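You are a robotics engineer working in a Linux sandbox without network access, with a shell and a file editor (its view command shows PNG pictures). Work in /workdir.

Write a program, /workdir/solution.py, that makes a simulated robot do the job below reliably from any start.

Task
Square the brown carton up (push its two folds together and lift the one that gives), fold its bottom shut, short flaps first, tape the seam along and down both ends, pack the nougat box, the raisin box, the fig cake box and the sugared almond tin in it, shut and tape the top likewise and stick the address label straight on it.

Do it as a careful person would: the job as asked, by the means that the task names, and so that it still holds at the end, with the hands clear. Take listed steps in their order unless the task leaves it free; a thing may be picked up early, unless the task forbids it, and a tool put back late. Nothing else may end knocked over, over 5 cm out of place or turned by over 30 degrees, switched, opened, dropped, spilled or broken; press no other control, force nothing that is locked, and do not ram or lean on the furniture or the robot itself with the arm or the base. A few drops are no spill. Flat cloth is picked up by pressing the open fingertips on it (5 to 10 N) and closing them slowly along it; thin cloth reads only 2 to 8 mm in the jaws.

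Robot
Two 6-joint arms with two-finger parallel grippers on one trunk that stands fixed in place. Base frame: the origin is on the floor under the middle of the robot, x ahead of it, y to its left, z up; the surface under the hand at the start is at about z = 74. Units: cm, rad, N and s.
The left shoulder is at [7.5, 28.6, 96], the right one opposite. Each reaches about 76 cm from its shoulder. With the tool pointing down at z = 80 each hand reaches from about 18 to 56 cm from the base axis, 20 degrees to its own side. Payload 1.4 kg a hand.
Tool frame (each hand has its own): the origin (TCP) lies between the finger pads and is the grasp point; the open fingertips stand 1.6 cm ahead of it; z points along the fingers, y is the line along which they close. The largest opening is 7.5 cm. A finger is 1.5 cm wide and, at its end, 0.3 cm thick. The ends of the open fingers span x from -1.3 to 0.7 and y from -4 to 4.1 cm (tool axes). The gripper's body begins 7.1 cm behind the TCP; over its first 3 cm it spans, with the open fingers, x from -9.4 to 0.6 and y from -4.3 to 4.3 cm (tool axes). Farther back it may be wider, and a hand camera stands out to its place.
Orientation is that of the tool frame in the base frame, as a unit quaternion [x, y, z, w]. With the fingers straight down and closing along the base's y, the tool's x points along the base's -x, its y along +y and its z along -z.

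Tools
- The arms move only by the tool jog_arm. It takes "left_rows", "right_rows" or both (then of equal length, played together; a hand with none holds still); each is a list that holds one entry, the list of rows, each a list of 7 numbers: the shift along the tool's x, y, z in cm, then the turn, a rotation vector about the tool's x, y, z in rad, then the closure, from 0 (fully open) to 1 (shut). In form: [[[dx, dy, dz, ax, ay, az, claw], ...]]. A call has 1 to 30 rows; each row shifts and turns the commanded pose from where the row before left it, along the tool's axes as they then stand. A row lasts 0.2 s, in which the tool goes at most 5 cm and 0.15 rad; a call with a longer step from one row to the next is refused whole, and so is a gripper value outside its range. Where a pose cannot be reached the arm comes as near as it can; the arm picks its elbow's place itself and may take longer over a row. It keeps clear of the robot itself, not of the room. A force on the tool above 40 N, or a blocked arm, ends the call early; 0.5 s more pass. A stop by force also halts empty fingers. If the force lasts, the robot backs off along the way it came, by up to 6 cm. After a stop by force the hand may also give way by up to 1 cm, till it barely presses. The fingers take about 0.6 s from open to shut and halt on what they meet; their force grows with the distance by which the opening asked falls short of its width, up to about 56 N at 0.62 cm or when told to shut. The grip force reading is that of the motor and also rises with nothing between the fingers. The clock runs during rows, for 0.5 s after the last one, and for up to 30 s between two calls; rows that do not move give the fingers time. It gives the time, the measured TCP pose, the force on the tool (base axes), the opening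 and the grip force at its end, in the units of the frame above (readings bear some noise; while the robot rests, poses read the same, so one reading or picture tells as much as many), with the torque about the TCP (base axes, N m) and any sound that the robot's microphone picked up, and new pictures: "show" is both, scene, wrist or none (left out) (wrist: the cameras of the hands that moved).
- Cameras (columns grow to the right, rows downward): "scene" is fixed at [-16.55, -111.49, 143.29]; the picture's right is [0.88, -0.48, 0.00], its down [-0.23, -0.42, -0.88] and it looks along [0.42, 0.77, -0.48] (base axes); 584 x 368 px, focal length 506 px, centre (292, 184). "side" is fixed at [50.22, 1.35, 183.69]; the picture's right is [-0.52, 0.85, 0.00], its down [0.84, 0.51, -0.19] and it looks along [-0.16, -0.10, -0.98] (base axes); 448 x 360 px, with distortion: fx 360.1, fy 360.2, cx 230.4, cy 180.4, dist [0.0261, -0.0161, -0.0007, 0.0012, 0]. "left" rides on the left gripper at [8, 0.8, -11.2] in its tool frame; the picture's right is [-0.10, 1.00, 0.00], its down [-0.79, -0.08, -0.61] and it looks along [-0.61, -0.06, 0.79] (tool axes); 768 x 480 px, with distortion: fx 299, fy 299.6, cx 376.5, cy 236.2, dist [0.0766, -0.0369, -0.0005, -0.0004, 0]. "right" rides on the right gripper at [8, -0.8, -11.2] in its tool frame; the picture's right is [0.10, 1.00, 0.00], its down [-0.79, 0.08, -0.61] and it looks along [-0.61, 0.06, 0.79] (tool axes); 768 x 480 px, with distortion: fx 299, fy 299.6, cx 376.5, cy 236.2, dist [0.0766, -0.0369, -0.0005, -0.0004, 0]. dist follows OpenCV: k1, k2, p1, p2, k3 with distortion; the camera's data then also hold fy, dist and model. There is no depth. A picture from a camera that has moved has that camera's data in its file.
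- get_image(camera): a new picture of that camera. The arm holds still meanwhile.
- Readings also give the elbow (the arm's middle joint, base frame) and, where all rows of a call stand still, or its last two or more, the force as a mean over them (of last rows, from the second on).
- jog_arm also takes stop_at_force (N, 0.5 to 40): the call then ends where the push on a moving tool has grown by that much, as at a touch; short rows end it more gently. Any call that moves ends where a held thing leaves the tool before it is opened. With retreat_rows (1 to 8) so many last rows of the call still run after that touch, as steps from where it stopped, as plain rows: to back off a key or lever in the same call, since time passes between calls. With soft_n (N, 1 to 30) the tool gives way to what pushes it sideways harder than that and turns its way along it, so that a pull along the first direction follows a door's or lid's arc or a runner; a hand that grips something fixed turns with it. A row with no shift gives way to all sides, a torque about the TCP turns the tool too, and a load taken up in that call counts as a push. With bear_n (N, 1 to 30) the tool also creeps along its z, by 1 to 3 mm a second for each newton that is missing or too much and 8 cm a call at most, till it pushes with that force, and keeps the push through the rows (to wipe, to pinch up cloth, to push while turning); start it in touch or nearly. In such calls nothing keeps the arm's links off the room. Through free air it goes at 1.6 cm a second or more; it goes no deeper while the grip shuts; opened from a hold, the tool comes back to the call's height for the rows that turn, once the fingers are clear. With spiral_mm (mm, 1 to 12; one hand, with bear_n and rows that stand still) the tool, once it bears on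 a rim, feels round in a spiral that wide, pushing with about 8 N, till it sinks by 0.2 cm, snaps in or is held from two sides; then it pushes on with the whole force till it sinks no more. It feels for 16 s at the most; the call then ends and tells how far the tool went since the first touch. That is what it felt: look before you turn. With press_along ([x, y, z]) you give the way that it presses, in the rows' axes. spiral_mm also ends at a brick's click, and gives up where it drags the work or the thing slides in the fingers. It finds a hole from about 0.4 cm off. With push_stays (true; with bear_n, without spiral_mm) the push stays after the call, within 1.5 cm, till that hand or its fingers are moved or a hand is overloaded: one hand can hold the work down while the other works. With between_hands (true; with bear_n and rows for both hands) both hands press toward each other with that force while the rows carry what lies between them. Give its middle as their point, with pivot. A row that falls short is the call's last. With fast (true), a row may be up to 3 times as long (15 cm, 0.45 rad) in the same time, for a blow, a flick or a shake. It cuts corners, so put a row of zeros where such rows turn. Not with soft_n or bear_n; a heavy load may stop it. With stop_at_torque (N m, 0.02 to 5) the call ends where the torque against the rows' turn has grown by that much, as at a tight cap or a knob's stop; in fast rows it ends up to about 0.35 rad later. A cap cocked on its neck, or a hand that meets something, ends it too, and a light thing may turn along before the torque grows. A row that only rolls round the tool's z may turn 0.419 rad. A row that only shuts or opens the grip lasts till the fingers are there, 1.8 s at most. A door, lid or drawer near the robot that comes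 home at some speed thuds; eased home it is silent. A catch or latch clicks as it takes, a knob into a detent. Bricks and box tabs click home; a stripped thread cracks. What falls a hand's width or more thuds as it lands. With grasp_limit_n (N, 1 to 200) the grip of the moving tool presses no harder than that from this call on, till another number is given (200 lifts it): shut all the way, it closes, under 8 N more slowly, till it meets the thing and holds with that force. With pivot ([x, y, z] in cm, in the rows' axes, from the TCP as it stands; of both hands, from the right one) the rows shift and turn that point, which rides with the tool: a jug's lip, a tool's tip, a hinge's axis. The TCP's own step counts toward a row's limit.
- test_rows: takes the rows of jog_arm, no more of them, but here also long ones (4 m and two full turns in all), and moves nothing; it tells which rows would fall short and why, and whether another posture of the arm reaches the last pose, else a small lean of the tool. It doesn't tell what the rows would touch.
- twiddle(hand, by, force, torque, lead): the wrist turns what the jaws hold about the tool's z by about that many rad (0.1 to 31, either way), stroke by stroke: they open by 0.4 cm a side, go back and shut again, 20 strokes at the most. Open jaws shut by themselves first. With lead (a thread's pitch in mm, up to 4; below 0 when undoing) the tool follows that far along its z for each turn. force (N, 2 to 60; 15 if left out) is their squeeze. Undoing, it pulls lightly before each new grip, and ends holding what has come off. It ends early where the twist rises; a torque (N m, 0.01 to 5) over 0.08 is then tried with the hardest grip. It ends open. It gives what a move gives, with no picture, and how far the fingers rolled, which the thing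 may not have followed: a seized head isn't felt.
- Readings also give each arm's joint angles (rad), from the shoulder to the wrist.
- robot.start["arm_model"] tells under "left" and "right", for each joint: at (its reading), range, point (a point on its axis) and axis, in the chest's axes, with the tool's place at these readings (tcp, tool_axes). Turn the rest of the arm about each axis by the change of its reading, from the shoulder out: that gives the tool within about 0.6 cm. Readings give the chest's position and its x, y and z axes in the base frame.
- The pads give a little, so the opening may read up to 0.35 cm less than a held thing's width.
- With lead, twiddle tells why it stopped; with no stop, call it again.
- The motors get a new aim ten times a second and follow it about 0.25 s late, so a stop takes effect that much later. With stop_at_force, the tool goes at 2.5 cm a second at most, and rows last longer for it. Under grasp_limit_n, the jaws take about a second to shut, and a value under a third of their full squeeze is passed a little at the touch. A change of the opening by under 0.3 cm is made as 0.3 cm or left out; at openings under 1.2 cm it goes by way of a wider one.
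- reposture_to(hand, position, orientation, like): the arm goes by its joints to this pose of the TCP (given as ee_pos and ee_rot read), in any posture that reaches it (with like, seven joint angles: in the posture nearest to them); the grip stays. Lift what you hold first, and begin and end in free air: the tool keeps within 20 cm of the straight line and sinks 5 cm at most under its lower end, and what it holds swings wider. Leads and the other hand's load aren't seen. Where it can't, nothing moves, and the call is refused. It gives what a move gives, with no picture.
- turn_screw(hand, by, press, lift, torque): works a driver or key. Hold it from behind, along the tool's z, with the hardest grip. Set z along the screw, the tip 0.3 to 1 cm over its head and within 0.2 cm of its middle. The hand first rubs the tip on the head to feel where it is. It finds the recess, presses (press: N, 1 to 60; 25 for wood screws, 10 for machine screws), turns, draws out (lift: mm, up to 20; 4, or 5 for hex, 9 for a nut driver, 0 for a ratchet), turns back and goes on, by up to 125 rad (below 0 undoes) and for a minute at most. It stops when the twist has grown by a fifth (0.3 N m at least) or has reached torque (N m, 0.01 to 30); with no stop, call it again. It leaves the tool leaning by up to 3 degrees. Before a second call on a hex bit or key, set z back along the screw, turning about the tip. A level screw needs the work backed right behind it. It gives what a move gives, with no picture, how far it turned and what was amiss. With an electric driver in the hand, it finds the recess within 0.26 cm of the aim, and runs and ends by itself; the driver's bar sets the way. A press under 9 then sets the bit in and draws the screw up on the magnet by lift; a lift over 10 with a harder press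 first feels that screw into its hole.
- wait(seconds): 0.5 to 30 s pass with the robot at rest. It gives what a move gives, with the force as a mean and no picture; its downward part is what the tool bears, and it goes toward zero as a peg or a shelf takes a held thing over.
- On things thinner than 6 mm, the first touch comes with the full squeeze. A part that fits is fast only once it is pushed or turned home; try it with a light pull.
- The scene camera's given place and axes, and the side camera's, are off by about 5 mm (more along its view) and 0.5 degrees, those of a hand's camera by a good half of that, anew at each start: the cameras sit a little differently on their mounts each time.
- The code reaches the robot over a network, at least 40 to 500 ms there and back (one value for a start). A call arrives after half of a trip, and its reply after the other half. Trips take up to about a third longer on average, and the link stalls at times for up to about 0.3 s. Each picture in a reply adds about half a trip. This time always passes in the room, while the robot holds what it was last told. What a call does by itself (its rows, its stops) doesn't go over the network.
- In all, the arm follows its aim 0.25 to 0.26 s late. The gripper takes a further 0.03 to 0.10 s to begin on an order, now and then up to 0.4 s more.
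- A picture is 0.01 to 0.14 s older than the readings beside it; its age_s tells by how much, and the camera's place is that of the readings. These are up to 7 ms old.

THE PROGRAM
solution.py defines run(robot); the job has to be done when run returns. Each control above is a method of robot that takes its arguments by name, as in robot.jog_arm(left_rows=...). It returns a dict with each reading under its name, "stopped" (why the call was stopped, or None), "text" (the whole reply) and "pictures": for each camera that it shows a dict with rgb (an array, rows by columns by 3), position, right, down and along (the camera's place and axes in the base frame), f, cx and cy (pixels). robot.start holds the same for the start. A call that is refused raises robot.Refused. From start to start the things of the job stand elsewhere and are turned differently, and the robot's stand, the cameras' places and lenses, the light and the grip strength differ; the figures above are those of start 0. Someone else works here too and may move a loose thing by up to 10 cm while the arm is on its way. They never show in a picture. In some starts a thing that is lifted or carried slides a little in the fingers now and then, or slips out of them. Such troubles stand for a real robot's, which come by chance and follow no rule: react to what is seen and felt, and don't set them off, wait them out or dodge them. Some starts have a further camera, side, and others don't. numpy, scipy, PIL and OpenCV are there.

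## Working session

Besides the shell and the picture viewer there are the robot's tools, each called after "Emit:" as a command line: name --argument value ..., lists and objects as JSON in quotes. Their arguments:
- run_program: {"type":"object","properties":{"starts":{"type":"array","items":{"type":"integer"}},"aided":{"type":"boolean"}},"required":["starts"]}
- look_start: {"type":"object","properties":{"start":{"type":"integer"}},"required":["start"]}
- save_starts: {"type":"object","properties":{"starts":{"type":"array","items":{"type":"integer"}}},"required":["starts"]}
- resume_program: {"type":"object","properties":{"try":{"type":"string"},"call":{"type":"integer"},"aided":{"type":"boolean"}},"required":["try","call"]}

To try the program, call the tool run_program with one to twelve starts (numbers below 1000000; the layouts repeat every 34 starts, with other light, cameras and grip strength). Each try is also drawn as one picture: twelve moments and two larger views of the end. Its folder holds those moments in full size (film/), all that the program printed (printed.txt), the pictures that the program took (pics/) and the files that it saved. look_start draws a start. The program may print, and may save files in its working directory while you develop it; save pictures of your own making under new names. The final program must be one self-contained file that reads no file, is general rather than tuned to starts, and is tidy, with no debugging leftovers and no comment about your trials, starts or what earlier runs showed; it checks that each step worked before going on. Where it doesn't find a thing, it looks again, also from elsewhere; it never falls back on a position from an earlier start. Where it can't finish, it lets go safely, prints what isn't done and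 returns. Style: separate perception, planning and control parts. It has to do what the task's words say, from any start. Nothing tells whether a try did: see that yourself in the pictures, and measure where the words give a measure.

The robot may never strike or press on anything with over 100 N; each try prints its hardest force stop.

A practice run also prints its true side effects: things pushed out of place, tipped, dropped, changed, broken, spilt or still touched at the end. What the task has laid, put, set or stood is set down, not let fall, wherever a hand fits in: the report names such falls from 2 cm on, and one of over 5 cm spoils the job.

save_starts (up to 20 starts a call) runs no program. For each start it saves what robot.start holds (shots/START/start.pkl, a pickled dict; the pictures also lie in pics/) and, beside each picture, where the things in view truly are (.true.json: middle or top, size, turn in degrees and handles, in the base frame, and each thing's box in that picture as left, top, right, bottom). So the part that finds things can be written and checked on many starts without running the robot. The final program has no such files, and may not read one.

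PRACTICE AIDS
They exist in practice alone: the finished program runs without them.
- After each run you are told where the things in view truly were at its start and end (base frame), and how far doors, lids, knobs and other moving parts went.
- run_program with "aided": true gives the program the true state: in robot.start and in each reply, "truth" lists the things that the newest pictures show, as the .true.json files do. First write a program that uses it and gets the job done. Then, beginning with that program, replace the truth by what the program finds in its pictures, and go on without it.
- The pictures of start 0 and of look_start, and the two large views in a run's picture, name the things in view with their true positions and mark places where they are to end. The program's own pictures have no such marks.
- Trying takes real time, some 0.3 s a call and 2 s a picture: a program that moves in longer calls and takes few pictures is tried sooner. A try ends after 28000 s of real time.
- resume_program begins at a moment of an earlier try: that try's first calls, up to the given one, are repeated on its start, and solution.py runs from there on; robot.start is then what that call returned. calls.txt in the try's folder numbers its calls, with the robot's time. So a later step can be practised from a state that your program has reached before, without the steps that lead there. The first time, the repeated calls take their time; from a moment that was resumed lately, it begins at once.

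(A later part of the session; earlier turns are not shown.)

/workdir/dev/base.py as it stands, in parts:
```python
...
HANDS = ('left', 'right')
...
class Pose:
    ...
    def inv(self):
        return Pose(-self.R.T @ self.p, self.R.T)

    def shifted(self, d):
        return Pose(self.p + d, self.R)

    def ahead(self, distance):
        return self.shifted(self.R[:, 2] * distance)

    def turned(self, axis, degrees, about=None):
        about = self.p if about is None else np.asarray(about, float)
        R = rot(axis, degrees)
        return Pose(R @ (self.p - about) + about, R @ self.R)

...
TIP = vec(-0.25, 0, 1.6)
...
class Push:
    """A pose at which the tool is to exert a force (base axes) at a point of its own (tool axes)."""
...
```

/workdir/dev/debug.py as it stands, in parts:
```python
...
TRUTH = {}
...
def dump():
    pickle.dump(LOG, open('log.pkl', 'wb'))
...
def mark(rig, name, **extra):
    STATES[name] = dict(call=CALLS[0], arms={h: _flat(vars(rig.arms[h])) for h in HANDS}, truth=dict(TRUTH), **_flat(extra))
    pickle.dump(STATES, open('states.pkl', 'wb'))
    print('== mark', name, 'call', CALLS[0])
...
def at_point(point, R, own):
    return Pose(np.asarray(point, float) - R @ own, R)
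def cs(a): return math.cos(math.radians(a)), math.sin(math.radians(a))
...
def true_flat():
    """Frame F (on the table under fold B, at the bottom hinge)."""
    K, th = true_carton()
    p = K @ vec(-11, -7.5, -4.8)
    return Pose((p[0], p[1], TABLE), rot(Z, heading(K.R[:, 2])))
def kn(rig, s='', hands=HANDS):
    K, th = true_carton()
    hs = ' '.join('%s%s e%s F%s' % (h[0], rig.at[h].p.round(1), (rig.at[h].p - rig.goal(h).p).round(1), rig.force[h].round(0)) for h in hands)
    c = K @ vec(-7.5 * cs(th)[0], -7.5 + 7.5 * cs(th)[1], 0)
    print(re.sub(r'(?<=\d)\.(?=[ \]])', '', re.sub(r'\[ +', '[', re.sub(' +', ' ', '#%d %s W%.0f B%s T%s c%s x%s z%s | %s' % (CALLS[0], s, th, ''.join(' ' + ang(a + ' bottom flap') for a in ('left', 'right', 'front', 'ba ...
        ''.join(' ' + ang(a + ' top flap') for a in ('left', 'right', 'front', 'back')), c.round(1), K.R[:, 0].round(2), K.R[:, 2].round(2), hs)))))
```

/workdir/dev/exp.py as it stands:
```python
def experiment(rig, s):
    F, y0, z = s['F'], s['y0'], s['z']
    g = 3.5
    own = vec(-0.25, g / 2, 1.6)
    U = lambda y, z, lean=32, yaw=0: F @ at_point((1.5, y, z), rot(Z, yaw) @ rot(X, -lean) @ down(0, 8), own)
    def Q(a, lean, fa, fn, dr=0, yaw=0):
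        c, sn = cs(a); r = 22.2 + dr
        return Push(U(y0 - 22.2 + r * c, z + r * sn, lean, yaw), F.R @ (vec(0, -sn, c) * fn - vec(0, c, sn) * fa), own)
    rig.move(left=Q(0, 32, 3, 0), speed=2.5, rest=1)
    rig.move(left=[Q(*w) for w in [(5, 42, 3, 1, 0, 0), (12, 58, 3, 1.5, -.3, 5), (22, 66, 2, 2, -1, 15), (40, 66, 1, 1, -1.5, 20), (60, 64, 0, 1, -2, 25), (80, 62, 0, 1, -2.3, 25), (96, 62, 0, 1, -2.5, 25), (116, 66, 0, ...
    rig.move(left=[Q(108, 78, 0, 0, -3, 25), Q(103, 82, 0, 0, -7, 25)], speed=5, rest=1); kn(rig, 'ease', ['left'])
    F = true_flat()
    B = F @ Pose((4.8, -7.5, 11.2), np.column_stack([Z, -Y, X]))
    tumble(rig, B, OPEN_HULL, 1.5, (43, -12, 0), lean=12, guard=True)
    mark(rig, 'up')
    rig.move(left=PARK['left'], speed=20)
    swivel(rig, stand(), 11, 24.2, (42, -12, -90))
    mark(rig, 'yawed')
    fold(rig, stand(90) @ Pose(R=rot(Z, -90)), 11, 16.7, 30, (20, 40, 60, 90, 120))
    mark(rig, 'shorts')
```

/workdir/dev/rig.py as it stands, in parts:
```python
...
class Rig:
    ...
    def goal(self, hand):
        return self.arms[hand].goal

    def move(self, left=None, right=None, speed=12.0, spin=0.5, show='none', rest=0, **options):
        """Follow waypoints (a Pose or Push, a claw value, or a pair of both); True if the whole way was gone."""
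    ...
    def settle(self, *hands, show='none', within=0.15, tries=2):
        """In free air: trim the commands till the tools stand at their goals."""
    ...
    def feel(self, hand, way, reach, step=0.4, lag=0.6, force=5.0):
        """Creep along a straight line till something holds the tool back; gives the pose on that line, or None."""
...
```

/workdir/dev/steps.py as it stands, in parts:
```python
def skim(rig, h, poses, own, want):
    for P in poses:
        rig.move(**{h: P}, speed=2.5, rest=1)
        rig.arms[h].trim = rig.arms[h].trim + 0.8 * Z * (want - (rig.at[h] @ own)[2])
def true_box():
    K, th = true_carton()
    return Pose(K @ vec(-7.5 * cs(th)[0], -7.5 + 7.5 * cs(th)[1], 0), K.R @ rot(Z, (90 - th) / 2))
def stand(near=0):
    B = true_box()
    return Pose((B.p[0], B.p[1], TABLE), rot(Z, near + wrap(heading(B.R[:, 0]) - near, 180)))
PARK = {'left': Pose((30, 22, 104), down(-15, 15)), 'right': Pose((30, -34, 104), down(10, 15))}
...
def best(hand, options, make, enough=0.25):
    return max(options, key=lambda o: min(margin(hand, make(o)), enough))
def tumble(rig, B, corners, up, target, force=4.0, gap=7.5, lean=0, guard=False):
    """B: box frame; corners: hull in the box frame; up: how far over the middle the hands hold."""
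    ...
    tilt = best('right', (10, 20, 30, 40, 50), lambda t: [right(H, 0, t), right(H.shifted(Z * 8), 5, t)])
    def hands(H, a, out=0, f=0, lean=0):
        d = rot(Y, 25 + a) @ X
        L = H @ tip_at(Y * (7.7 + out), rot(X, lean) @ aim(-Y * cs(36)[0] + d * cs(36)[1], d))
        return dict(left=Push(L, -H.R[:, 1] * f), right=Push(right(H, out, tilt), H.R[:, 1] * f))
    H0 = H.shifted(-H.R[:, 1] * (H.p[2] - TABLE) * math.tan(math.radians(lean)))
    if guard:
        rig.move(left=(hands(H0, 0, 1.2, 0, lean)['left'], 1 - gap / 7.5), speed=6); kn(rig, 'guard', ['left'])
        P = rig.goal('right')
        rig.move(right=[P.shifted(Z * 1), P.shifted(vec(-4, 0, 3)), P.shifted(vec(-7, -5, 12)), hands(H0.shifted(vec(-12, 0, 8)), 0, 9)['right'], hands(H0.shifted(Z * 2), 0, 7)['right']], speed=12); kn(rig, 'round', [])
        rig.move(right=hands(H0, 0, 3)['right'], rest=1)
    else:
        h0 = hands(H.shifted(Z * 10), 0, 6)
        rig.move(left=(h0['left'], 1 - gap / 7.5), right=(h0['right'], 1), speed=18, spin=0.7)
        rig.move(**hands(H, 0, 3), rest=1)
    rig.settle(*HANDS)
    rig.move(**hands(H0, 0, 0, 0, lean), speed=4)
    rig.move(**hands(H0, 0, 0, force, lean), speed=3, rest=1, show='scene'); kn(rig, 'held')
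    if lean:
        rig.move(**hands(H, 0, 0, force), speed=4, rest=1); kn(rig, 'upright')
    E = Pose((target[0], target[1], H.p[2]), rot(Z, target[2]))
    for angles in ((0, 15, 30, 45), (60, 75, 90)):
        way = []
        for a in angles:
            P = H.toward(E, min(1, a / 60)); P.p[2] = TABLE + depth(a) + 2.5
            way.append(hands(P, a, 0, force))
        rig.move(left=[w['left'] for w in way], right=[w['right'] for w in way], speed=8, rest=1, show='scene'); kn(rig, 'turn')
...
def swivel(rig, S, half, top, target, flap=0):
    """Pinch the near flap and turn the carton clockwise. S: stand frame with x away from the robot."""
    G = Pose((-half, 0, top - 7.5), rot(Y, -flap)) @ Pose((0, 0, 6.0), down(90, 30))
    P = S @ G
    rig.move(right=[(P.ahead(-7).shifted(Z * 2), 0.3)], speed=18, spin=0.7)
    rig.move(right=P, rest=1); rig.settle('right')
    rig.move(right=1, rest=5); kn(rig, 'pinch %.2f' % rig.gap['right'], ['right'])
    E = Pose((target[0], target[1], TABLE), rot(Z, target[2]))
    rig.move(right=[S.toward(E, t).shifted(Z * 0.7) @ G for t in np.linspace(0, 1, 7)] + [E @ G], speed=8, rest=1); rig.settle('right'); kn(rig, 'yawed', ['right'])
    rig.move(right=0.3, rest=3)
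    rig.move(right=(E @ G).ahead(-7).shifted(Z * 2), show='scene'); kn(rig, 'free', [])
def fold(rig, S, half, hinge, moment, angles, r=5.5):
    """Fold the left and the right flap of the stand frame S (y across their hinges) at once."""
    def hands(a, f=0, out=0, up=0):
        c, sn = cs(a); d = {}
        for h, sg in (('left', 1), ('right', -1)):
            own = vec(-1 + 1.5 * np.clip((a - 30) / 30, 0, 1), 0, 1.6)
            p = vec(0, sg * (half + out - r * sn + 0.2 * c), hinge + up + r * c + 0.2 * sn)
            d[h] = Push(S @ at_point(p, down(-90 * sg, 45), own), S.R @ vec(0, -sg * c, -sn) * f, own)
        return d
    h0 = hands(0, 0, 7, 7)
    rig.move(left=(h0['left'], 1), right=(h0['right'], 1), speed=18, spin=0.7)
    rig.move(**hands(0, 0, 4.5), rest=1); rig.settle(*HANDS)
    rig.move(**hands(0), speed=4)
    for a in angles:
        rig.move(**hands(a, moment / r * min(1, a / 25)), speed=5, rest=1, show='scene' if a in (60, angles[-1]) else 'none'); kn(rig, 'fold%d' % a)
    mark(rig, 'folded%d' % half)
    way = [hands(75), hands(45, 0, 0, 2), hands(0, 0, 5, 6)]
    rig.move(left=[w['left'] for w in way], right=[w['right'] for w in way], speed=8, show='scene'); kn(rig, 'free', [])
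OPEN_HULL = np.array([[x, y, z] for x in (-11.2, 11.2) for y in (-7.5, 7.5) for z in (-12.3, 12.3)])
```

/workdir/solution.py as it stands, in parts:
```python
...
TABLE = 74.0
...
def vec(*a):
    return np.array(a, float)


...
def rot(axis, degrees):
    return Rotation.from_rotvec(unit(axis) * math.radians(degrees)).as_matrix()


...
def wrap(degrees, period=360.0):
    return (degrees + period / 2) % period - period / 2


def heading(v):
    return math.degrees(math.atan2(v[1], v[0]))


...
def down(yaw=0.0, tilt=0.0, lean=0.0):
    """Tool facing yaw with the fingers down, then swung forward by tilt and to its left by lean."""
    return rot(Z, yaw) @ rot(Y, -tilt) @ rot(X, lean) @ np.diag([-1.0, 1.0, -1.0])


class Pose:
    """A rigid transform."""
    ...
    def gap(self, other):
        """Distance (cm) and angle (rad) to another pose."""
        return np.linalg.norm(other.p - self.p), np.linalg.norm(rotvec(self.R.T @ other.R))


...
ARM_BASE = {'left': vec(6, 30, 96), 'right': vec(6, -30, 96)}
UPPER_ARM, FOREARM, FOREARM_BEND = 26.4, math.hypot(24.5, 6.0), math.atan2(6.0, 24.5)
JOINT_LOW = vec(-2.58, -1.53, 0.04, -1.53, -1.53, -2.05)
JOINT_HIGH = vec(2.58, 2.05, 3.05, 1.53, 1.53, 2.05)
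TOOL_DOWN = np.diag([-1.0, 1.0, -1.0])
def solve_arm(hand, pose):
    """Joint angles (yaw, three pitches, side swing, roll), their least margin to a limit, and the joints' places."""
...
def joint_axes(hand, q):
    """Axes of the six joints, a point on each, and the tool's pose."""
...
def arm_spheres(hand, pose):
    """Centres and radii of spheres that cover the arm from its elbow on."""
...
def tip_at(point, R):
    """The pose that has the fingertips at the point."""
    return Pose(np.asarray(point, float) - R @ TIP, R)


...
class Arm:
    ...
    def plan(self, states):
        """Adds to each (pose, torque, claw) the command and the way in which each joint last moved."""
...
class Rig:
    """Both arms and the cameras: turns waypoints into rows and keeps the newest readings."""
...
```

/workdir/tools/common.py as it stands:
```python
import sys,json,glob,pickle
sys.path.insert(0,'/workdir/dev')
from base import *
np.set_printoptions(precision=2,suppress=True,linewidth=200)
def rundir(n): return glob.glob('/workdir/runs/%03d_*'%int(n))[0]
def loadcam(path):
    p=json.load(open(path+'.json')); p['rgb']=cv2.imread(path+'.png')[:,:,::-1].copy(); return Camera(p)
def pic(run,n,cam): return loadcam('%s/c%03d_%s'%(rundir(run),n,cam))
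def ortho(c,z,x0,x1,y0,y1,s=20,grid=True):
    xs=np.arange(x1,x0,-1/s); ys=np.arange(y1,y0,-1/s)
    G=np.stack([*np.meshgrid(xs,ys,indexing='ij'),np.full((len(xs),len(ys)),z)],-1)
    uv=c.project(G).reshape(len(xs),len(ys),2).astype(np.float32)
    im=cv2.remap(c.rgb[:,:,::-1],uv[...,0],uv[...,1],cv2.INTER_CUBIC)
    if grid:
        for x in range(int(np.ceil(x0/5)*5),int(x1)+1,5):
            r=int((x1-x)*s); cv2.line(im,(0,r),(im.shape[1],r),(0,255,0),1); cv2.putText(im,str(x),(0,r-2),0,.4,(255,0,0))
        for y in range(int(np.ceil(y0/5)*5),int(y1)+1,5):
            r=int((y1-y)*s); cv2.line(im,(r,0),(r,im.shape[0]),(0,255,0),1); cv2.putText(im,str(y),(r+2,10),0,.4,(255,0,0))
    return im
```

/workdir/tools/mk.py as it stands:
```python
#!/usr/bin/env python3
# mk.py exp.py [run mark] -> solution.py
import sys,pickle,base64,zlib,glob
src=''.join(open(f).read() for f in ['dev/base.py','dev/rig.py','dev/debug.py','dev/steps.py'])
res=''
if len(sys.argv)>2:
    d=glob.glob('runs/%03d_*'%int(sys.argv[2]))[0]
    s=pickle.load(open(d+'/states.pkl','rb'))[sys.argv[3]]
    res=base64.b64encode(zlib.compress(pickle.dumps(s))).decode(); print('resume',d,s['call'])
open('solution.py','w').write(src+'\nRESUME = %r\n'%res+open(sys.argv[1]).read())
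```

```bash
cd /workdir; cat > dev/plan.py <<'E'


# ---- room to move
def turns(axis, angles):
    """Rotation matrices about a base axis (0, 1 or 2) for many angles."""
    i, j = (axis + 1) % 3, (axis + 2) % 3
    R = np.zeros((len(angles), 3, 3))
    R[:, axis, axis], R[:, i, i], R[:, j, j] = 1, np.cos(angles), np.cos(angles)
    R[:, j, i], R[:, i, j] = np.sin(angles), -np.sin(angles)
    return R


def hand_balls(gap):
    """Balls (x, y, z, radius, in tool axes) that cover the gripper and its camera."""
    finger = [(-0.25, 0.15, 1.1, 0.6), (-0.4, 0.3, -0.3, 0.9), (-2, 0.3, -0.6, 0.7), (-0.6, 0.6, -2.6, 1.1), (-3.6, 0.6, -2.6, 1.0),
              (-0.7, 1.0, -5.2, 1.3), (-3.5, 1.0, -5.2, 1.3), (-6, 0.9, -4.7, 1.2), (-8.4, 1.0, -6, 1.2)]
    body = [(x, y, -8.3, 1.7) for x in (-0.9, -4.4, -7.9) for y in (-2.9, 0, 2.9)]
    rest = [(-4.4, 0, -12, 3.1), (0.5, 0, -12.3, 1.2), (4.2, 0, -12.3, 1.2), (8.4, 0, -12, 2.1)]
    return np.array([(x, side * (y + gap / 2), z, r) for x, y, z, r in finger for side in (1, -1)] + body + rest, float)


def arm_balls(hand, q, own):
    """Centres (n, m, 3) and radii (m) of balls that cover the arm and what rides on its tool, for n postures."""
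    q = np.atleast_2d(q)
    R = turns(2, q[:, 0])
    out = R[:, :, 0]
    way = lambda a: out * np.sin(a)[:, None] + Z * np.cos(a)[:, None]
    shoulder = ARM_BASE[hand] + 2 * out
    elbow = shoulder + UPPER_ARM * way(q[:, 1])
    joint4 = elbow + FOREARM * way(q[:, 1] + q[:, 2] - FOREARM_BEND)
    R = R @ turns(1, q[:, 1:4].sum(1) - math.pi)
    wrist = joint4 - 7.4 * R[:, :, 2]
    links = [wrist, wrist + 5.6 * R[:, :, 0], joint4, 0.7 * joint4 + 0.3 * elbow, 0.4 * joint4 + 0.6 * elbow, elbow]
    R = R @ turns(0, q[:, 4]) @ turns(2, q[:, 5]) @ TOOL_DOWN
    tool = wrist[:, None] + (own[:, :3] + vec(4.4, 0, 16.63)) @ R.transpose(0, 2, 1)
    return np.concatenate([tool, np.stack(links, 1)], 1), np.r_[own[:, 3], 4.2, 4.2, 5.2, 3.6, 3.8, 5.0]


class Block:
    """A box in the room."""

    def __init__(self, pose, size):
        self.pose, self.half = pose, np.array(size, float) / 2

    def distance(self, points):
        d = abs((points - self.pose.p) @ self.pose.R) - self.half
        return np.linalg.norm(np.maximum(d, 0), axis=-1) + np.minimum(d.max(-1), 0)


TRUNK = Block(Pose((-3, 0, 60)), (36, 82, 54))


class Space:
    """The room that one arm has among the blocks and beside the other arm."""

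    def __init__(self, hand, own, blocks, other=None):
        self.hand, self.own, self.blocks, self.other = hand, own, list(blocks), other

    def room(self, q):
        """The least distance to anything, for each posture."""
        c, r = arm_balls(self.hand, q, self.own)
        d = np.minimum(c[..., 2] - TABLE, TRUNK.distance(c) - 2.5)
        d[:, :-4] = np.minimum(d[:, :-4], np.linalg.norm(c[:, :-4] - ARM_BASE[self.hand], axis=-1) - 12)
        for block in self.blocks:
            d = np.minimum(d, block.distance(c))
        if self.other is not None:
            centres, radii = self.other
            d = np.minimum(d, (np.linalg.norm(c[:, :, None] - centres, axis=-1) - radii).min(-1) - 2.0)
        return (d - r).min(1)

    def route(self, start, goal, spare=2.0):
        """Postures from start to goal that keep the spare room, or as much as the two ends have; None if there are none."""
        ends = np.array([start, goal])
        slack = np.minimum(self.room(ends) - 0.3, spare)
        weight = vec(40, 40, 30, 22, 18, 12)
        length = lambda a, b: np.linalg.norm((a - b) * weight, axis=-1)

        def free(a, b):
            q = np.linspace(a, b, int(length(a, b) / 1.2) + 2)
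            need = np.minimum(spare, (slack + 0.2 * length(q[:, None], ends)).min(1))
            return (self.room(q) >= need).all()

        if free(start, goal):
            return [start, goal]
        random = np.random.default_rng(1)
        trees = [[(start, None)], [(goal, None)]]
        for i in range(2500):
            a, b = trees if i % 2 else trees[::-1]
            aim_at = a[random.integers(len(a))][0] + random.normal(size=6) / weight * random.choice([2, 5, 12])
            aim_at = np.clip(aim_at, JOINT_LOW + 0.1, JOINT_HIGH - 0.1)
            near = [t[int(np.argmin(length(np.array([n[0] for n in t]), aim_at)))] for t in (a, b)]
            if aim_at[2] < 0.55 or not free(near[0][0], aim_at):
                continue
            a.append((aim_at, near[0]))
            if free(aim_at, near[1][0]):
                path = self.to_root(a[-1])[::-1] + self.to_root(near[1])
                return self.shorten(path if i % 2 else path[::-1], free, random)
        return None

    @staticmethod
    def to_root(node):
        return [node[0]] + (Space.to_root(node[1]) if node[1] else [])

    @staticmethod
    def shorten(path, free, random):
        for _ in range(60):
            i, j = np.sort(random.uniform(0, len(path) - 1, 2))
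            a, b = (path[int(t)] + (path[int(t) + 1] - path[int(t)]) * (t % 1) for t in (i, j))
            if int(j) > int(i) and free(a, b):
                path = path[:int(i) + 1] + [a, b] + path[int(j) + 1:]
        return path


def rows_along(hand, path, speed):
    """Tool poses, a row apart, along a path of postures; slower at its ends."""
    q = np.concatenate([np.linspace(a, b, 24, endpoint=False) for a, b in zip(path, path[1:])] + [path[-1:]])
    poses = [joint_axes(hand, v)[2] for v in q]
    gaps = np.array([a.gap(b) for a, b in zip(poses, poses[1:])])
    cost = np.r_[0, np.cumsum(np.max([gaps[:, 0] * 5 / speed, gaps[:, 1] / 0.135, abs(np.diff(q, axis=0)).max(1) / 0.16], 0) + 1e-9)]
    n = math.ceil(cost[-1]) + 1
    steps = np.r_[0.5, np.ones(max(n - 2, 0)), 0.5]
    at = np.cumsum(steps) / steps.sum() * cost[-1]
    return [joint_axes(hand, vec(*(np.interp(t, cost, q[:, k]) for k in range(6))))[2] for t in at]
E
cat > /tmp/t.py <<'E'
import sys,time; sys.path.insert(0,'/workdir/tools')
from common import *
exec(open('/workdir/dev/plan.py').read())
F=Pose((42,-16,74),rot(Z,12))
box=Block(F@Pose((4.8,-11,11.2)),(24.6,22,22.4))
own=hand_balls(0)
a=F@tip_at((-9.5,-6,5),rot(Y,-42)@down(-90)); b=F@tip_at((4.8,-24,13),rot(Y,-30)@rot(X,52)@down(0))
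qa,qb=solve_arm('right',a)[0],solve_arm('right',b)[0]; print(solve_arm('right',a)[:2],solve_arm('right',b)[:2])
c,r=arm_balls('right',qa,own); print(abs(c[0,:len(own)]-a@own[:,:3]).max(), c[0,-6:], arm_spheres('right',a)[0][3:])
sp=Space('right',own,[box]); print(sp.room(np.array([qa,qb])))
t=time.time(); p=sp.route(qa,qb); print(time.time()-t,len(p)); t=time.time(); R=rows_along('right',p,20); print(time.time()-t,len(R)); print(np.array([x.p for x in R]))
E
python3 /tmp/t.py; ls -la --time-style=full-iso runs/035_start8/solution.py runs/035_start8/film.png solution.py runs/034_start8/film.png| cut -c30-
```

```text
(array([-0.03,  0.1 ,  2.99, -0.67,  0.16, -1.39]), np.float64(0.06495028736866448)) (array([-0.46,  1.39,  0.24,  1.94,  0.94,  1.15]), np.float64(-0.408647735236362))
1.4210854715202004e-14 [[ 22.89 -30.44  92.55]
 [ 27.1  -30.55  96.24]
 [ 18.01 -30.31  98.12]
 [ 15.82 -30.26 105.36]
 [ 13.63 -30.2  112.6 ]
 [ 10.72 -30.12 122.26]] [[ 22.89 -30.44  92.55]
 [ 26.5  -30.53  95.71]
 [ 18.01 -30.31  98.12]
 [ 15.82 -30.26 105.36]
 [ 13.27 -30.19 113.81]]
[1.04 0.28]
0.20476174354553223 10
0.019718647003173828 26
[[ 33.   -25.38  79.51]
 [ 32.94 -28.54  78.31]
 [ 33.84 -30.94  78.34]
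 [ 34.53 -33.21  78.7 ]
 [ 35.07 -35.27  79.38]
 [ 35.36 -37.37  80.35]
 [ 35.39 -39.48  81.59]
 [ 35.28 -41.92  82.95]
 [ 34.96 -44.67  84.37]
 [ 35.37 -45.88  85.33]
 [ 36.47 -45.92  85.83]
 [ 37.55 -45.93  86.29]
 [ 38.61 -45.91  86.7 ]
 [ 39.65 -45.84  87.06]
 [ 40.68 -45.72  87.37]
 [ 41.68 -45.53  87.62]
 [ 42.67 -45.28  87.81]
 [ 43.63 -44.94  87.95]
 [ 44.56 -44.51  88.02]
 [ 45.45 -43.97  88.03]
 [ 46.3  -43.32  87.99]
 [ 47.08 -42.55  87.9 ]
 [ 47.8  -41.66  87.77]
 [ 48.43 -40.63  87.61]
 [ 48.96 -39.47  87.42]
 [ 49.18 -38.84  87.31]]
126 1970-01-01 00:00:00.000000000 +0000 runs/034_start8/film.png
460 1970-01-01 00:00:00.000000000 +0000 runs/035_start8/film.png
412 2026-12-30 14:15:15.809923766 +0000 runs/035_start8/solution.py
412 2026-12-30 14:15:07.585668661 +0000 solution.py
```

```bash
cd /workdir; sed -i "s#'dev/rig.py','dev/debug.py'#'dev/plan.py','dev/rig.py','dev/debug.py'#" tools/mk.py
cat >> dev/steps.py <<'E'
SIZES = {'nougat box': (13, 5.2, 2.4), 'raisin box': (8.5, 5, 3.6), 'fig cake box': (8, 5, 3), 'sugared almond tin': (5.2, 5.2, 5.8)}
def true_blocks():
    b = [Block(Pose(TRUTH[n]['centre'], rot(Z, TRUTH[n]['yaw'])), s) for n, s in SIZES.items() if n in TRUTH]
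    b.append(Block(Pose((57.8, 23, 77.7)), (17, 12, 7.6)))
    b.append(Block(Pose((84, -15, 90)), (24, 60, 34)))
    return b
GUN_BLOCK = Block(Pose((46.1, -43.6, 76.9), rot(Z, 10)), (30, 13, 5.8))
def travel(rig, hand, goal, blocks, claw=None, load=np.zeros((0, 4)), speed=20, spare=2.0):
    other = HANDS[hand == 'left']
    c, r = arm_balls(other, solve_arm(other, rig.at[other])[0], hand_balls(rig.gap[other]))
    gap = max(rig.gap[hand], 0 if claw is None else 7.5 * (1 - claw))
    space = Space(hand, np.r_[hand_balls(gap), load], list(blocks) + true_blocks(), (c[0], r))
    q, m, _ = solve_arm(hand, getattr(goal, 'pose', goal))
    ends = space.room(np.array([solve_arm(hand, rig.goal(hand))[0], q]))
    path = space.route(solve_arm(hand, rig.goal(hand))[0], q, spare) if m > 0 else None
    if m < 0.08 or ends[1] < 0.5 or not path: print('travel', hand, 'margin %.2f' % m, q, 'room', ends)
    if not path: raise SystemExit
    rows = rows_along(hand, path, speed)
    if isinstance(goal, Push): rows = [Push(p, goal.force, goal.point) for p in rows]
    return rig.move(**{hand: [p if claw is None else (p, claw) for p in rows]}, speed=25, spin=0.73, rest=1)
def tube(S, height=24.6):
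    return Block(S.shifted(Z * height / 2), (24, 19, height))
E
python3 - <<'E'
s=open('/workdir/dev/steps.py').read()
a=s.index("        P = rig.goal('right')\n        rig.move(right=[P.shifted(Z * 1), P.sh"); b=s.index("    rig.settle(*HANDS)\n    rig.move(**hands(H0, 0, 0, 0, lean)")
s=s[:a]+'''        P = rig.goal('right')
        rig.move(right=P.shifted(Z * 0.8), speed=3, rest=2); kn(rig, 'unpin', [])
        rig.move(right=P.shifted(H.R @ vec(-6.5, 0, 2.5)), speed=8); kn(rig, 'out', [])
        hull = Block(Pose(B.p, H.R) @ Pose((0, -4.5, 0)), (24.6, 24, 22.4))
        travel(rig, 'right', hands(H0, 0, 7)['right'].pose, [hull, GUN_BLOCK]); kn(rig, 'round', [])
    else:
        hull = Block(B, np.ptp(corners, axis=0))
        travel(rig, 'left', hands(H, 0, 4)['left'].pose, [hull], 1 - gap / 7.5)
        travel(rig, 'right', hands(H, 0, 4)['right'].pose, [hull, GUN_BLOCK], 1)
    rig.move(**hands(H0, 0, 2, 0, lean), rest=1, speed=8)
'''+s[b:]
s=s.replace("""    rig.move(right=[(P.ahead(-7).shifted(Z * 2), 0.3)], speed=18, spin=0.7)""","""    travel(rig, 'right', P.ahead(-6).shifted(Z * 1), [tube(S, top)], 0.3)""")
s=s.replace("""    h0 = hands(0, 0, 7, 7)
    rig.move(left=(h0['left'], 1), right=(h0['right'], 1), speed=18, spin=0.7)
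    rig.move(**hands(0, 0, 4.5), rest=1); rig.settle(*HANDS)""","""    hull = Block(S.shifted(Z * (hinge + 7.9) / 2), (38 - 2 * half, 2 * half + 3, hinge + 7.9))
    for h in ('right', 'left'):
        travel(rig, h, hands(0, 0, 4.5)[h].pose, [hull, GUN_BLOCK], 1)
    rig.settle(*HANDS)""")
s+='''def square(rig):
    F = true_flat()
    RL = rot(Z, -55) @ rot(Y, -30) @ down(35)
    RR = lambda t: rot(Y, -t) @ down(-90)
    own = vec(-0.25, 0.3, 1.6)
    T = lambda x, z, t=32, y=-4.8: F @ at_point((x, y, z), RR(t), own)
    press = F @ tip_at((7, -3, 1.0), RL)
    flat = Block(F @ Pose((4.8, 3.5, 0.6)), (24.6, 37, 1.2))
    travel(rig, 'right', T(-9, 2.2), [flat, GUN_BLOCK], 1)
    travel(rig, 'left', press.shifted(Z * 2), [flat], 1)
    rig.move(left=press, speed=2.5, rest=1)
    rig.move(left=Push(press, (-2, 0, -16)), right=T(-8.8, 1.3), rest=1); kn(rig, 'press')
    P = rig.feel('right', -Z, 2, step=0.3, force=3.5); z = (P @ own)[2] - TABLE + 0.25
    skim(rig, 'right', [T(x, z) for x in (-8.8, -8.5, -8.1, -7.8)], own, TABLE + z); kn(rig, 'near %.2f' % z, ['right'])
    def P(a, t, fa, fn, r=7.4):
        c, sn = cs(a)
        return Push(T(-r * c, z + r * sn + 0.4 * (1 - c), t), F.R @ (vec(sn, 0, c) * fn + vec(c, 0, -sn) * fa), own)
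    rig.move(right=P(0, 32, 5, 0), speed=2.5, rest=1)
    rig.move(right=[P(*w) for w in [(15, 38, 5, 4, 7.4), (30, 42, 4, 6, 7.3)]], speed=4, rest=1); kn(rig, 'lift', ['right'])
    rig.move(right=[P(*w) for w in [(50, 42, 3, 6.5, 7.2), (70, 42, 1, 6.5, 7)]], speed=4, rest=1); kn(rig, 'lift', ['right'])
    F = true_flat()
    pin = T(-4.3, 0.4, 42)
    rig.move(right=[P(45, 42, 0, 0, 7), T(-4.7, 2.2, 42), pin.shifted(Z * 0.8)], speed=6, rest=1)
    rig.move(right=pin, speed=2.5)
    rig.move(right=Push(pin, (0, 0, -16)), left=press.shifted(Z * 0.5), rest=1); kn(rig, 'pin', ['right'])
    F = true_flat()
    g = 3.5
    own = vec(-0.25, g / 2, 1.6)
    U = lambda y, z, lean=32, yaw=0: F @ at_point((1.5, y, z), rot(Z, yaw) @ rot(X, -lean) @ down(0, 8), own)
    rig.move(left=[press.shifted(Z * 4), (U(23.8, 4), 1 - g / 7.5), U(23.8, 1.3)], rest=1)
    P = rig.feel('left', -Z, 2, step=0.3, force=3.5)
    rig.move(left=P.shifted(Z * 0.3), rest=1)
    P = rig.feel('left', -F.R[:, 1], 4, force=3.5); kn(rig, 'fold', ['left'])
    _, y0, z = F.inv() @ (P @ own); print(y0, z)
    def Q(a, lean, fa, fn, dr=0, yaw=0):
        c, sn = cs(a); r = 22.2 + dr
        return Push(U(y0 - 22.2 + r * c, z + r * sn, lean, yaw), F.R @ (vec(0, -sn, c) * fn - vec(0, c, sn) * fa), own)
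    rig.move(left=Q(0, 32, 3, 0), speed=2.5, rest=1)
    rig.move(left=[Q(*w) for w in [(5, 42, 3, 1, 0, 0), (12, 58, 3, 1.5, -.3, 5), (22, 66, 2, 2, -1, 15), (40, 66, 1, 1, -1.5, 20), (60, 64, 0, 1, -2, 25), (80, 62, 0, 1, -2.3, 25), (96, 62, 0, 1, -2.5, 25), (116, 66, 0, 2, -2.5, 25)]], speed=7, rest=2); kn(rig, 'open', ['left'])
    rig.move(left=[Q(108, 78, 0, 0, -3, 25), Q(103, 82, 0, 0, -7, 25)], speed=5, rest=1); kn(rig, 'ease', [])
'''
open('/workdir/dev/steps.py','w').write(s)
open('/workdir/dev/exp.py','w').write('''def experiment(rig, s):
    stage = s['stage'] if s else 0
    if stage < 1:
        square(rig); mark(rig, 'square', stage=1)
    if stage < 2:
        B = true_flat() @ Pose((4.8, -7.5, 11.2), np.column_stack([Z, -Y, X]))
        tumble(rig, B, OPEN_HULL, 1.5, (43, -12, 0), lean=6, guard=True); mark(rig, 'up', stage=2)
    if stage < 3:
        travel(rig, 'left', PARK['left'], [tube(stand())])
        swivel(rig, stand(), 11, 24.2, (42, -12, -90)); mark(rig, 'yawed', stage=3)
    if stage < 4:
        fold(rig, stand(90) @ Pose(R=rot(Z, -90)), 11, 16.7, 30, (20, 40, 60, 90, 120)); mark(rig, 'shorts', stage=4)
''')
E
python3 tools/mk.py dev/exp.py
```

```text
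(no output)
```

Emit:
run_program --starts '[8]' --aided true

```text
start 8: the program ran to its end; ended at 4 s after 1 calls; force stops 0; side effects: none; picture: runs/036_start8/film.png
truly, at the start (base frame, cm): brown carton middle [44.7, -4.5, 74.2], turned -90.0 degrees; nougat box middle [39.6, 37.1, 75.2], turned -98.0 degrees; brown carton inside top [40.5, -4.5, 81.8], turned -90.0 degrees; raisin box middle [32.9, 23.4, 75.8], turned 22.0 degrees; fig cake box middle [29.1, 12.1, 75.5], turned 95.0 degrees; sugared almond tin middle [50.3, 34.2, 76.9], turned -42.0 degrees; address label middle [55.2, 23.0, 81.5], turned -90.0 degrees; brown carton front bottom flap middle [36.1, -4.5, 74.2], turned to 0.0 degrees (shut 90.0, open 0.0); brown carton left bottom flap middle [36.5, -1.0, 74.8], turned to 0.0 degrees (shut 90.0, open 0.0); brown carton back bottom flap middle [36.1, -19.5, 75.1], turned to 0.0 degrees (shut 90.0, open 0.0); brown carton left wall middle [44.7, -1.0, 74.8], turned to 2.0 degrees (shut 90.0, open 0.0); brown carton right bottom flap middle [36.5, -23.0, 74.4], turned to -0.0 degrees (shut 90.0, open 0.0); label feeder middle [57.8, 23.0, 77.7], turned -90.0 degrees; brown carton back wall middle [44.7, -19.5, 75.1], turned to 178.0 degrees (shut 90.0, open 0.0); brown carton right wall middle [44.7, -23.0, 74.4], turned to 2.0 degrees (shut 90.0, open 0.0); brown carton left top flap middle [52.9, -1.0, 74.8], turned to 0.0 degrees (shut 90.0, open 0.0)
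truly, at the end (base frame, cm): brown carton middle [44.7, -4.5, 74.2], turned -90.0 degrees; nougat box middle [39.6, 37.1, 75.2], turned -98.0 degrees; brown carton inside top [40.5, -4.5, 81.8], turned -90.0 degrees; raisin box middle [32.9, 23.4, 75.8], turned 22.0 degrees; fig cake box middle [29.1, 12.1, 75.5], turned 95.0 degrees; sugared almond tin middle [50.3, 34.2, 76.9], turned -42.0 degrees; address label middle [55.2, 23.0, 81.5], turned -90.0 degrees; brown carton back bottom flap middle [36.1, -19.5, 75.1], turned to 0.0 degrees (shut 90.0, open 0.0); brown carton right bottom flap middle [36.5, -23.0, 74.4], turned to -0.0 degrees (shut 90.0, open 0.0); brown carton back wall middle [44.7, -19.5, 75.1], turned to 178.0 degrees (shut 90.0, open 0.0); brown carton right wall middle [44.7, -23.0, 74.4], turned to 2.0 degrees (shut 90.0, open 0.0); brown carton front bottom flap middle [36.1, -4.5, 74.2], turned to 0.0 degrees (shut 90.0, open 0.0); brown carton left bottom flap middle [36.5, -1.0, 74.8], turned to 0.0 degrees (shut 90.0, open 0.0); brown carton back top flap middle [53.3, -19.5, 75.1], turned to 0.0 degrees (shut 90.0, open 0.0); brown carton left wall middle [44.7, -1.0, 74.8], turned to 2.0 degrees (shut 90.0, open 0.0); brown carton front top flap middle [53.3, -4.5, 74.2], turned to 0.0 degrees (shut 90.0, open 0.0)
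truly, parts that move: brown carton front bottom flap turns from 90 (shut) to 0 (open) degrees: 0 at the start, 0 to 0 on the way, 0 at the end; brown carton left bottom flap turns from 90 (shut) to 0 (open) degrees: 0 at the start, 0 to 0 on the way, 0 at the end; brown carton back bottom flap turns from 90 (shut) to 0 (open) degrees: 0 at the start, 0 to 0 on the way, 0 at the end; brown carton left wall turns from 90 (shut) to 0 (open) degrees: 2 at the start, 2 to 2 on the way, 2 at the end; brown carton right bottom flap turns from 90 (shut) to 0 (open) degrees: -0 at the start, -0 to -0 on the way, -0 at the end; brown carton back wall turns from 90 (shut) to 0 (open) degrees: 178 at the start, 178 to 178 on the way, 178 at the end; brown carton right wall turns from 90 (shut) to 0 (open) degrees: 2 at the start, 2 to 2 on the way, 2 at the end; brown carton left top flap turns from 90 (shut) to 0 (open) degrees: 0 at the start, 0 to 0 on the way, 0 at the end
travel right margin 0.07 [ 0.36  0.13  2.98 -0.5  -0.19 -1.88] room [11.17 -0.2 ]
travel left margin -0.08 [-0.82  1.48  0.24  0.91 -0.07  0.49] room [10.12  0.46]
```

```bash
cd /workdir; cat > tools/dry.py <<'E'
#!/usr/bin/env python3
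# dry.py [start]: kinematic dry run of solution.py (no contact); observe() returns the expected pose
import sys,pickle,os,json,glob
start=int(sys.argv[1]) if len(sys.argv)>1 else 8
src=open('/workdir/solution.py').read(); os.makedirs('/tmp/dry',exist_ok=True); os.chdir('/tmp/dry')
g={'DRY':True}; exec(compile(src,'solution.py','exec'),g); g['DRY']=True
np=g['np']; Rig=g['Rig']; HANDS=g['HANDS']
class R: pass
r=R(); r.start=pickle.load(open(f'/workdir/shots/{start}/start.pkl','rb'))
r.start['truth']=[t for f in glob.glob(f'/workdir/shots/{start}/pics/*.true.json') for t in (lambda j:j if isinstance(j,list) else j['things'])(json.load(open(f)))]
T=[0.0]
def where():
    f=sys._getframe(2); o=[]
    while f and len(o)<2:
        if f.f_code.co_name not in('move','<genexpr>','settle','travel','play'): o.append('%s:%d'%(f.f_code.co_name,f.f_lineno))
        f=f.f_back
    return ' '.join(o)
def play(self,plans,show,options):
    g['CALLS'][0]+=1; n=len(next(iter(plans.values()))); T[0]+=.2*n+.8
    for h,p in plans.items():
        ms=[g['solve_arm'](h,s[3])[:2] for s in p]; q,m=min(ms,key=lambda a:a[1])
        tr=min((g['TRUNK'].distance(c)-rr).min() for c,rr in (g['arm_balls'](h,a[0],np.array([[-4.4,0,-10,7.]])) for a in ms))
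        if m<0.06 or tr<0: print('DRY #%d'%g['CALLS'][0],where(),h,'margin %.2f'%m,q,'trunk %.1f'%tr)
    ap=min(g['arms_apart'](*[plans[h][i][3] if h in plans else self.arms[h].cmd for h in HANDS]) for i in range(n))
    if ap<2.5: print('DRY #%d'%g['CALLS'][0],where(),'apart %.1f'%ap)
    for h,p in plans.items():
        a=self.arms[h]; a.goal,a.torque,a.claw,a.cmd,a.drift,a.trim=p[-1]; a.at=self.at[h]=a.goal; self.gap[h]=7.5*(1-a.claw)
    return True
Rig.play=play
Rig.feel=lambda self,hand,way,reach,**k: (self.move(**{hand:self.goal(hand).shifted(g['unit'](way)*reach/2)}),self.goal(hand))[1]
Rig.look=lambda self,n: None
g['kn']=g['note']=lambda *a,**k: None
_restore=g['restore']
def restore(rig):
    s=_restore(rig)
    for h in HANDS: rig.at[h]=rig.arms[h].goal; rig.gap[h]=7.5*(1-rig.arms[h].claw)
    return s
g['restore']=restore
g['run'](r); print('dry time %.0f s, calls %d'%(T[0],g['CALLS'][0]))
E
python3 - <<'E'
s=open('/workdir/dev/steps.py').read()
s="DRY = False\n"+s
s=s.replace("""def stand(near=0):
    B = true_box()
    return Pose((B.p[0], B.p[1], TABLE), rot(Z, near + wrap(heading(B.R[:, 0]) - near, 180)))""","""def stand(x, y, near=0):
    if DRY: return Pose((x, y, TABLE), rot(Z, near))
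    B = true_box()
    return Pose((B.p[0], B.p[1], TABLE), rot(Z, near + wrap(heading(B.R[:, 0]) - near, 180)))""")
s=s.replace("""    RL = rot(Z, -55) @ rot(Y, -30) @ down(35)
""","")
s=s.replace("""    press = F @ tip_at((7, -3, 1.0), RL)
""","""    pressing = lambda t: tip_at(F @ vec(7, -2.5, 1.0), rot(Z, -52) @ rot(Y, -t) @ down(35))
    press = pressing(best('left', (25, 30, 35, 40, 45, 50), lambda t: [pressing(t), pressing(t).shifted(Z * 4)], 0.12))
""")
open('/workdir/dev/steps.py','w').write(s)
s=open('/workdir/dev/exp.py').read()
s=s.replace('stand()','stand(43, -12)').replace('stand(90)','stand(42, -12, 90)')
open('/workdir/dev/exp.py','w').write(s)
E
python3 tools/mk.py dev/exp.py; python3 tools/dry.py
```

```text
travel right margin 0.07 [ 0.36  0.13  2.98 -0.5  -0.19 -1.88] room [11.17 -0.2 ]
travel left margin 0.18 [-0.82  1.21  0.82  0.51 -0.05  0.54] room [10.12  0.33]
21.8 0.5999999999999943
== mark square call 23
DRY #26 tumble:625 experiment:751 right margin -0.14 [ 0.49  0.3   3.19 -1.02 -0.32 -1.95] trunk -1.2
travel right margin 0.36 [-0.6   0.77  1.44  1.17  1.06  1.09] room [-3.06 -0.66]
dry time 65 s, calls 26
```

```bash
cd /workdir; python3 - <<'E'
s=open('/workdir/dev/steps.py').read()
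s=s.replace("P.shifted(H.R @ vec(-6.5, 0, 2.5))","P.turned(H.R[:, 1], 14, P @ TIP).shifted(H.R @ vec(-5, -1, 2.5))")
s=s.replace("Pose((0, -4.5, 0)), (24.6, 24, 22.4))","Pose((0, -3.5, 0)), (24.6, 22, 22.4))").replace("hands(H0, 0, 7)['right'].pose, [hull","hands(H0, 0, 7.5)['right'].pose, [hull")
open('/workdir/dev/steps.py','w').write(s)
E
python3 tools/mk.py dev/exp.py; python3 tools/dry.py
```

```text
travel right margin 0.07 [ 0.36  0.13  2.98 -0.5  -0.19 -1.88] room [11.17 -0.2 ]
travel left margin 0.18 [-0.82  1.21  0.82  0.51 -0.05  0.54] room [10.12  0.33]
21.8 0.5999999999999943
== mark square call 23
travel right margin 0.33 [-0.61  0.78  1.41  1.2   1.06  1.11] room [0.55 1.84]
dry time 65 s, calls 26
```

```bash
cd /workdir; python3 - <<'E'
s=open('/workdir/dev/plan.py').read()
a=s.index("        def free(a, b):"); b=s.index("    @staticmethod\n    def to_root")
s=s[:a]+'''        def advance(a, b):
            """The farthest posture on the line from a to b that can be reached freely."""
            q = np.linspace(a, b, int(length(a, b) / 1.2) + 2)
            need = np.minimum(spare, (slack + 0.1 * length(q[:, None], ends)).min(1))
            hit = np.flatnonzero(self.room(q) < need)
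            return q[max(hit[0] - 2, 0)] if len(hit) else b

        free = lambda a, b: advance(a, b) is b
        if free(start, goal):
            return [start, goal]
        random = np.random.default_rng(1)
        trees = [[(start, None)], [(goal, None)]]
        nearest = lambda tree, q: tree[int(np.argmin(length(np.array([node[0] for node in tree]), q)))]
        for i in range(3000):
            a, b = trees if i % 2 else trees[::-1]
            q = a[random.integers(len(a))][0] + random.normal(size=6) / weight * random.choice([2, 5, 12])
            q = np.clip(q, JOINT_LOW + vec(1, 1, 5, 1, 1, 1) * 0.1, JOINT_HIGH - 0.1)
            near = nearest(a, q)
            q = advance(near[0], q)
            if length(q, near[0]) < 1:
                continue
            a.append((q, near))
            near = nearest(b, q)
            met = advance(near[0], q)
            if met is q:
                path = self.to_root(a[-1])[::-1] + self.to_root(near)
                return self.shorten(path if i % 2 else path[::-1], free, random)
            if length(met, near[0]) > 2:
                b.append((met, near))
        return None

'''+s[b:]
open('/workdir/dev/plan.py','w').write(s)
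E
python3 tools/mk.py dev/exp.py; time python3 tools/dry.py
```

```text
travel right margin 0.07 [ 0.36  0.13  2.98 -0.5  -0.19 -1.88] room [11.17 -0.2 ]
travel left margin 0.18 [-0.82  1.21  0.82  0.51 -0.05  0.54] room [10.12  0.33]
21.8 0.5999999999999943
== mark square call 23
travel right margin 0.33 [-0.61  0.78  1.41  1.2   1.06  1.11] room [0.55 1.84]
dry time 65 s, calls 26
real	0m11.342s
user	0m10.829s
sys	0m0.683s
```

```bash
cd /workdir; python3 - <<'E'
s=open('/workdir/dev/steps.py').read()
s=s.replace("    if not path: raise SystemExit","    if not path:\n        print('no route'); pickle.dump((hand, space.own, [(b.pose.p, b.pose.R, b.half) for b in space.blocks], space.other, solve_arm(hand, rig.goal(hand))[0], q), open('noroute.pkl', 'wb')); raise SystemExit")
open('/workdir/dev/steps.py','w').write(s)
E
python3 tools/mk.py dev/exp.py; python3 tools/dry.py | tail -2
cat > /tmp/t.py <<'E'
import sys,time; sys.path.insert(0,'/workdir/tools')
from common import *
exec(open('/workdir/dev/plan.py').read())
hand,own,bl,other,qa,qb=pickle.load(open('/tmp/dry/noroute.pkl','rb'))
bl=[Block(Pose(p,R),2*h) for p,R,h in bl]
for q in (qa,qb):
    c,r=arm_balls(hand,q,own); print(q,joint_axes(hand,q)[2].p,[round((b.distance(c)-r).min(),1) for b in bl+[TRUNK]],(np.linalg.norm(c[0,:-4]-ARM_BASE[hand],axis=-1)-12-r[:-4]).min(),(c[0,:,2]-r).min()-74)
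sp=Space(hand,own,bl,other)
for spare in (2,1.5,1,.5): 
    t=time.time(); p=sp.route(qa,qb,spare); print(spare,p and len(p),time.time()-t)
E
python3 /tmp/t.py
```

```text
no route
dry time 65 s, calls 26
[ 0.28  0.03  2.93 -0.29 -0.13 -1.82] [ 29.6  -21.05  78.11] [np.float64(1.5), np.float64(10.2), np.float64(44.9), np.float64(32.4), np.float64(21.7), np.float64(49.3), np.float64(37.5), np.float64(41.1), np.float64(4.7)] 0.5481941721993087 2.47031388010393
[-0.61  0.78  1.41  1.2   1.06  1.11] [ 43.84 -40.9   87.29] [np.float64(1.8), np.float64(5.7), np.float64(70.5), np.float64(61.3), np.float64(50.3), np.float64(70.5), np.float64(56.8), np.float64(22.4), np.float64(17.9)] 20.47819749019225 11.453974283624305
2 None 10.475049495697021
1.5 None 9.933271408081055
1 18 2.71494460105896
0.5 20 4.240895748138428
```

```bash
cd /workdir; sed -i 's/ARM_BASE\[self.hand\], axis=-1) - 12)/ARM_BASE[self.hand], axis=-1) - 8)/' dev/plan.py
python3 - <<'E'
s=open('/workdir/dev/steps.py').read()
s=s.replace("    path = space.route(solve_arm(hand, rig.goal(hand))[0], q, spare) if m > 0 else None","    path = m > 0 and (space.route(solve_arm(hand, rig.goal(hand))[0], q, spare) or space.route(solve_arm(hand, rig.goal(hand))[0], q, spare / 2))")
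open('/workdir/dev/steps.py','w').write(s)
E
sed -i 's/for i in range(3000)/for i in range(1200)/' dev/plan.py
python3 tools/mk.py dev/exp.py; time python3 tools/dry.py
```

```text
travel right margin 0.07 [ 0.36  0.13  2.98 -0.5  -0.19 -1.88] room [11.17 -0.2 ]
travel left margin 0.18 [-0.82  1.21  0.82  0.51 -0.05  0.54] room [14.12  0.33]
21.8 0.5999999999999943
== mark square call 23
== mark up call 37
== mark yawed call 44
travel right margin 0.03 [-0.22  0.44  1.41  1.5   0.76  1.88] room [4.73 3.35]
DRY #45 fold:681 experiment:766 right margin 0.02 [-0.23  0.46  1.42  1.51  0.77  1.89] trunk 26.1
DRY #47 fold:683 experiment:766 right margin 0.06 [-0.2   0.42  1.44  1.47  0.77  1.85] trunk 26.5
== mark folded11 call 52
DRY #53 fold:688 experiment:766 right margin -0.25 [-0.24  0.49  1.12  1.78  0.75  1.91] trunk 22.9
== mark shorts call 53
dry time 133 s, calls 53
real	0m8.324s
user	0m7.971s
sys	0m0.539s
```

```bash
cd /workdir; python3 - <<'E'
s=open('/workdir/dev/steps.py').read()
s=s.replace("p = vec(0, sg * (half + out","p = vec(1.0, sg * (half + out").replace("at_point(p, down(-90 * sg, 45), own)","at_point(p, rot(Y, -12) @ down(-90 * sg, 45), own)")
s=s.replace("way = [hands(75), hands(45, 0, 0, 2), hands(0, 0, 5, 6)]","way = [hands(75), hands(45, 0, 0, 2), hands(0, 0, 4, 2)]")
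open('/workdir/dev/steps.py','w').write(s)
E
python3 tools/mk.py dev/exp.py; python3 tools/dry.py | tail -6
```

```text
== mark square call 23
== mark up call 37
== mark yawed call 44
== mark folded11 call 52
== mark shorts call 53
dry time 132 s, calls 53
```

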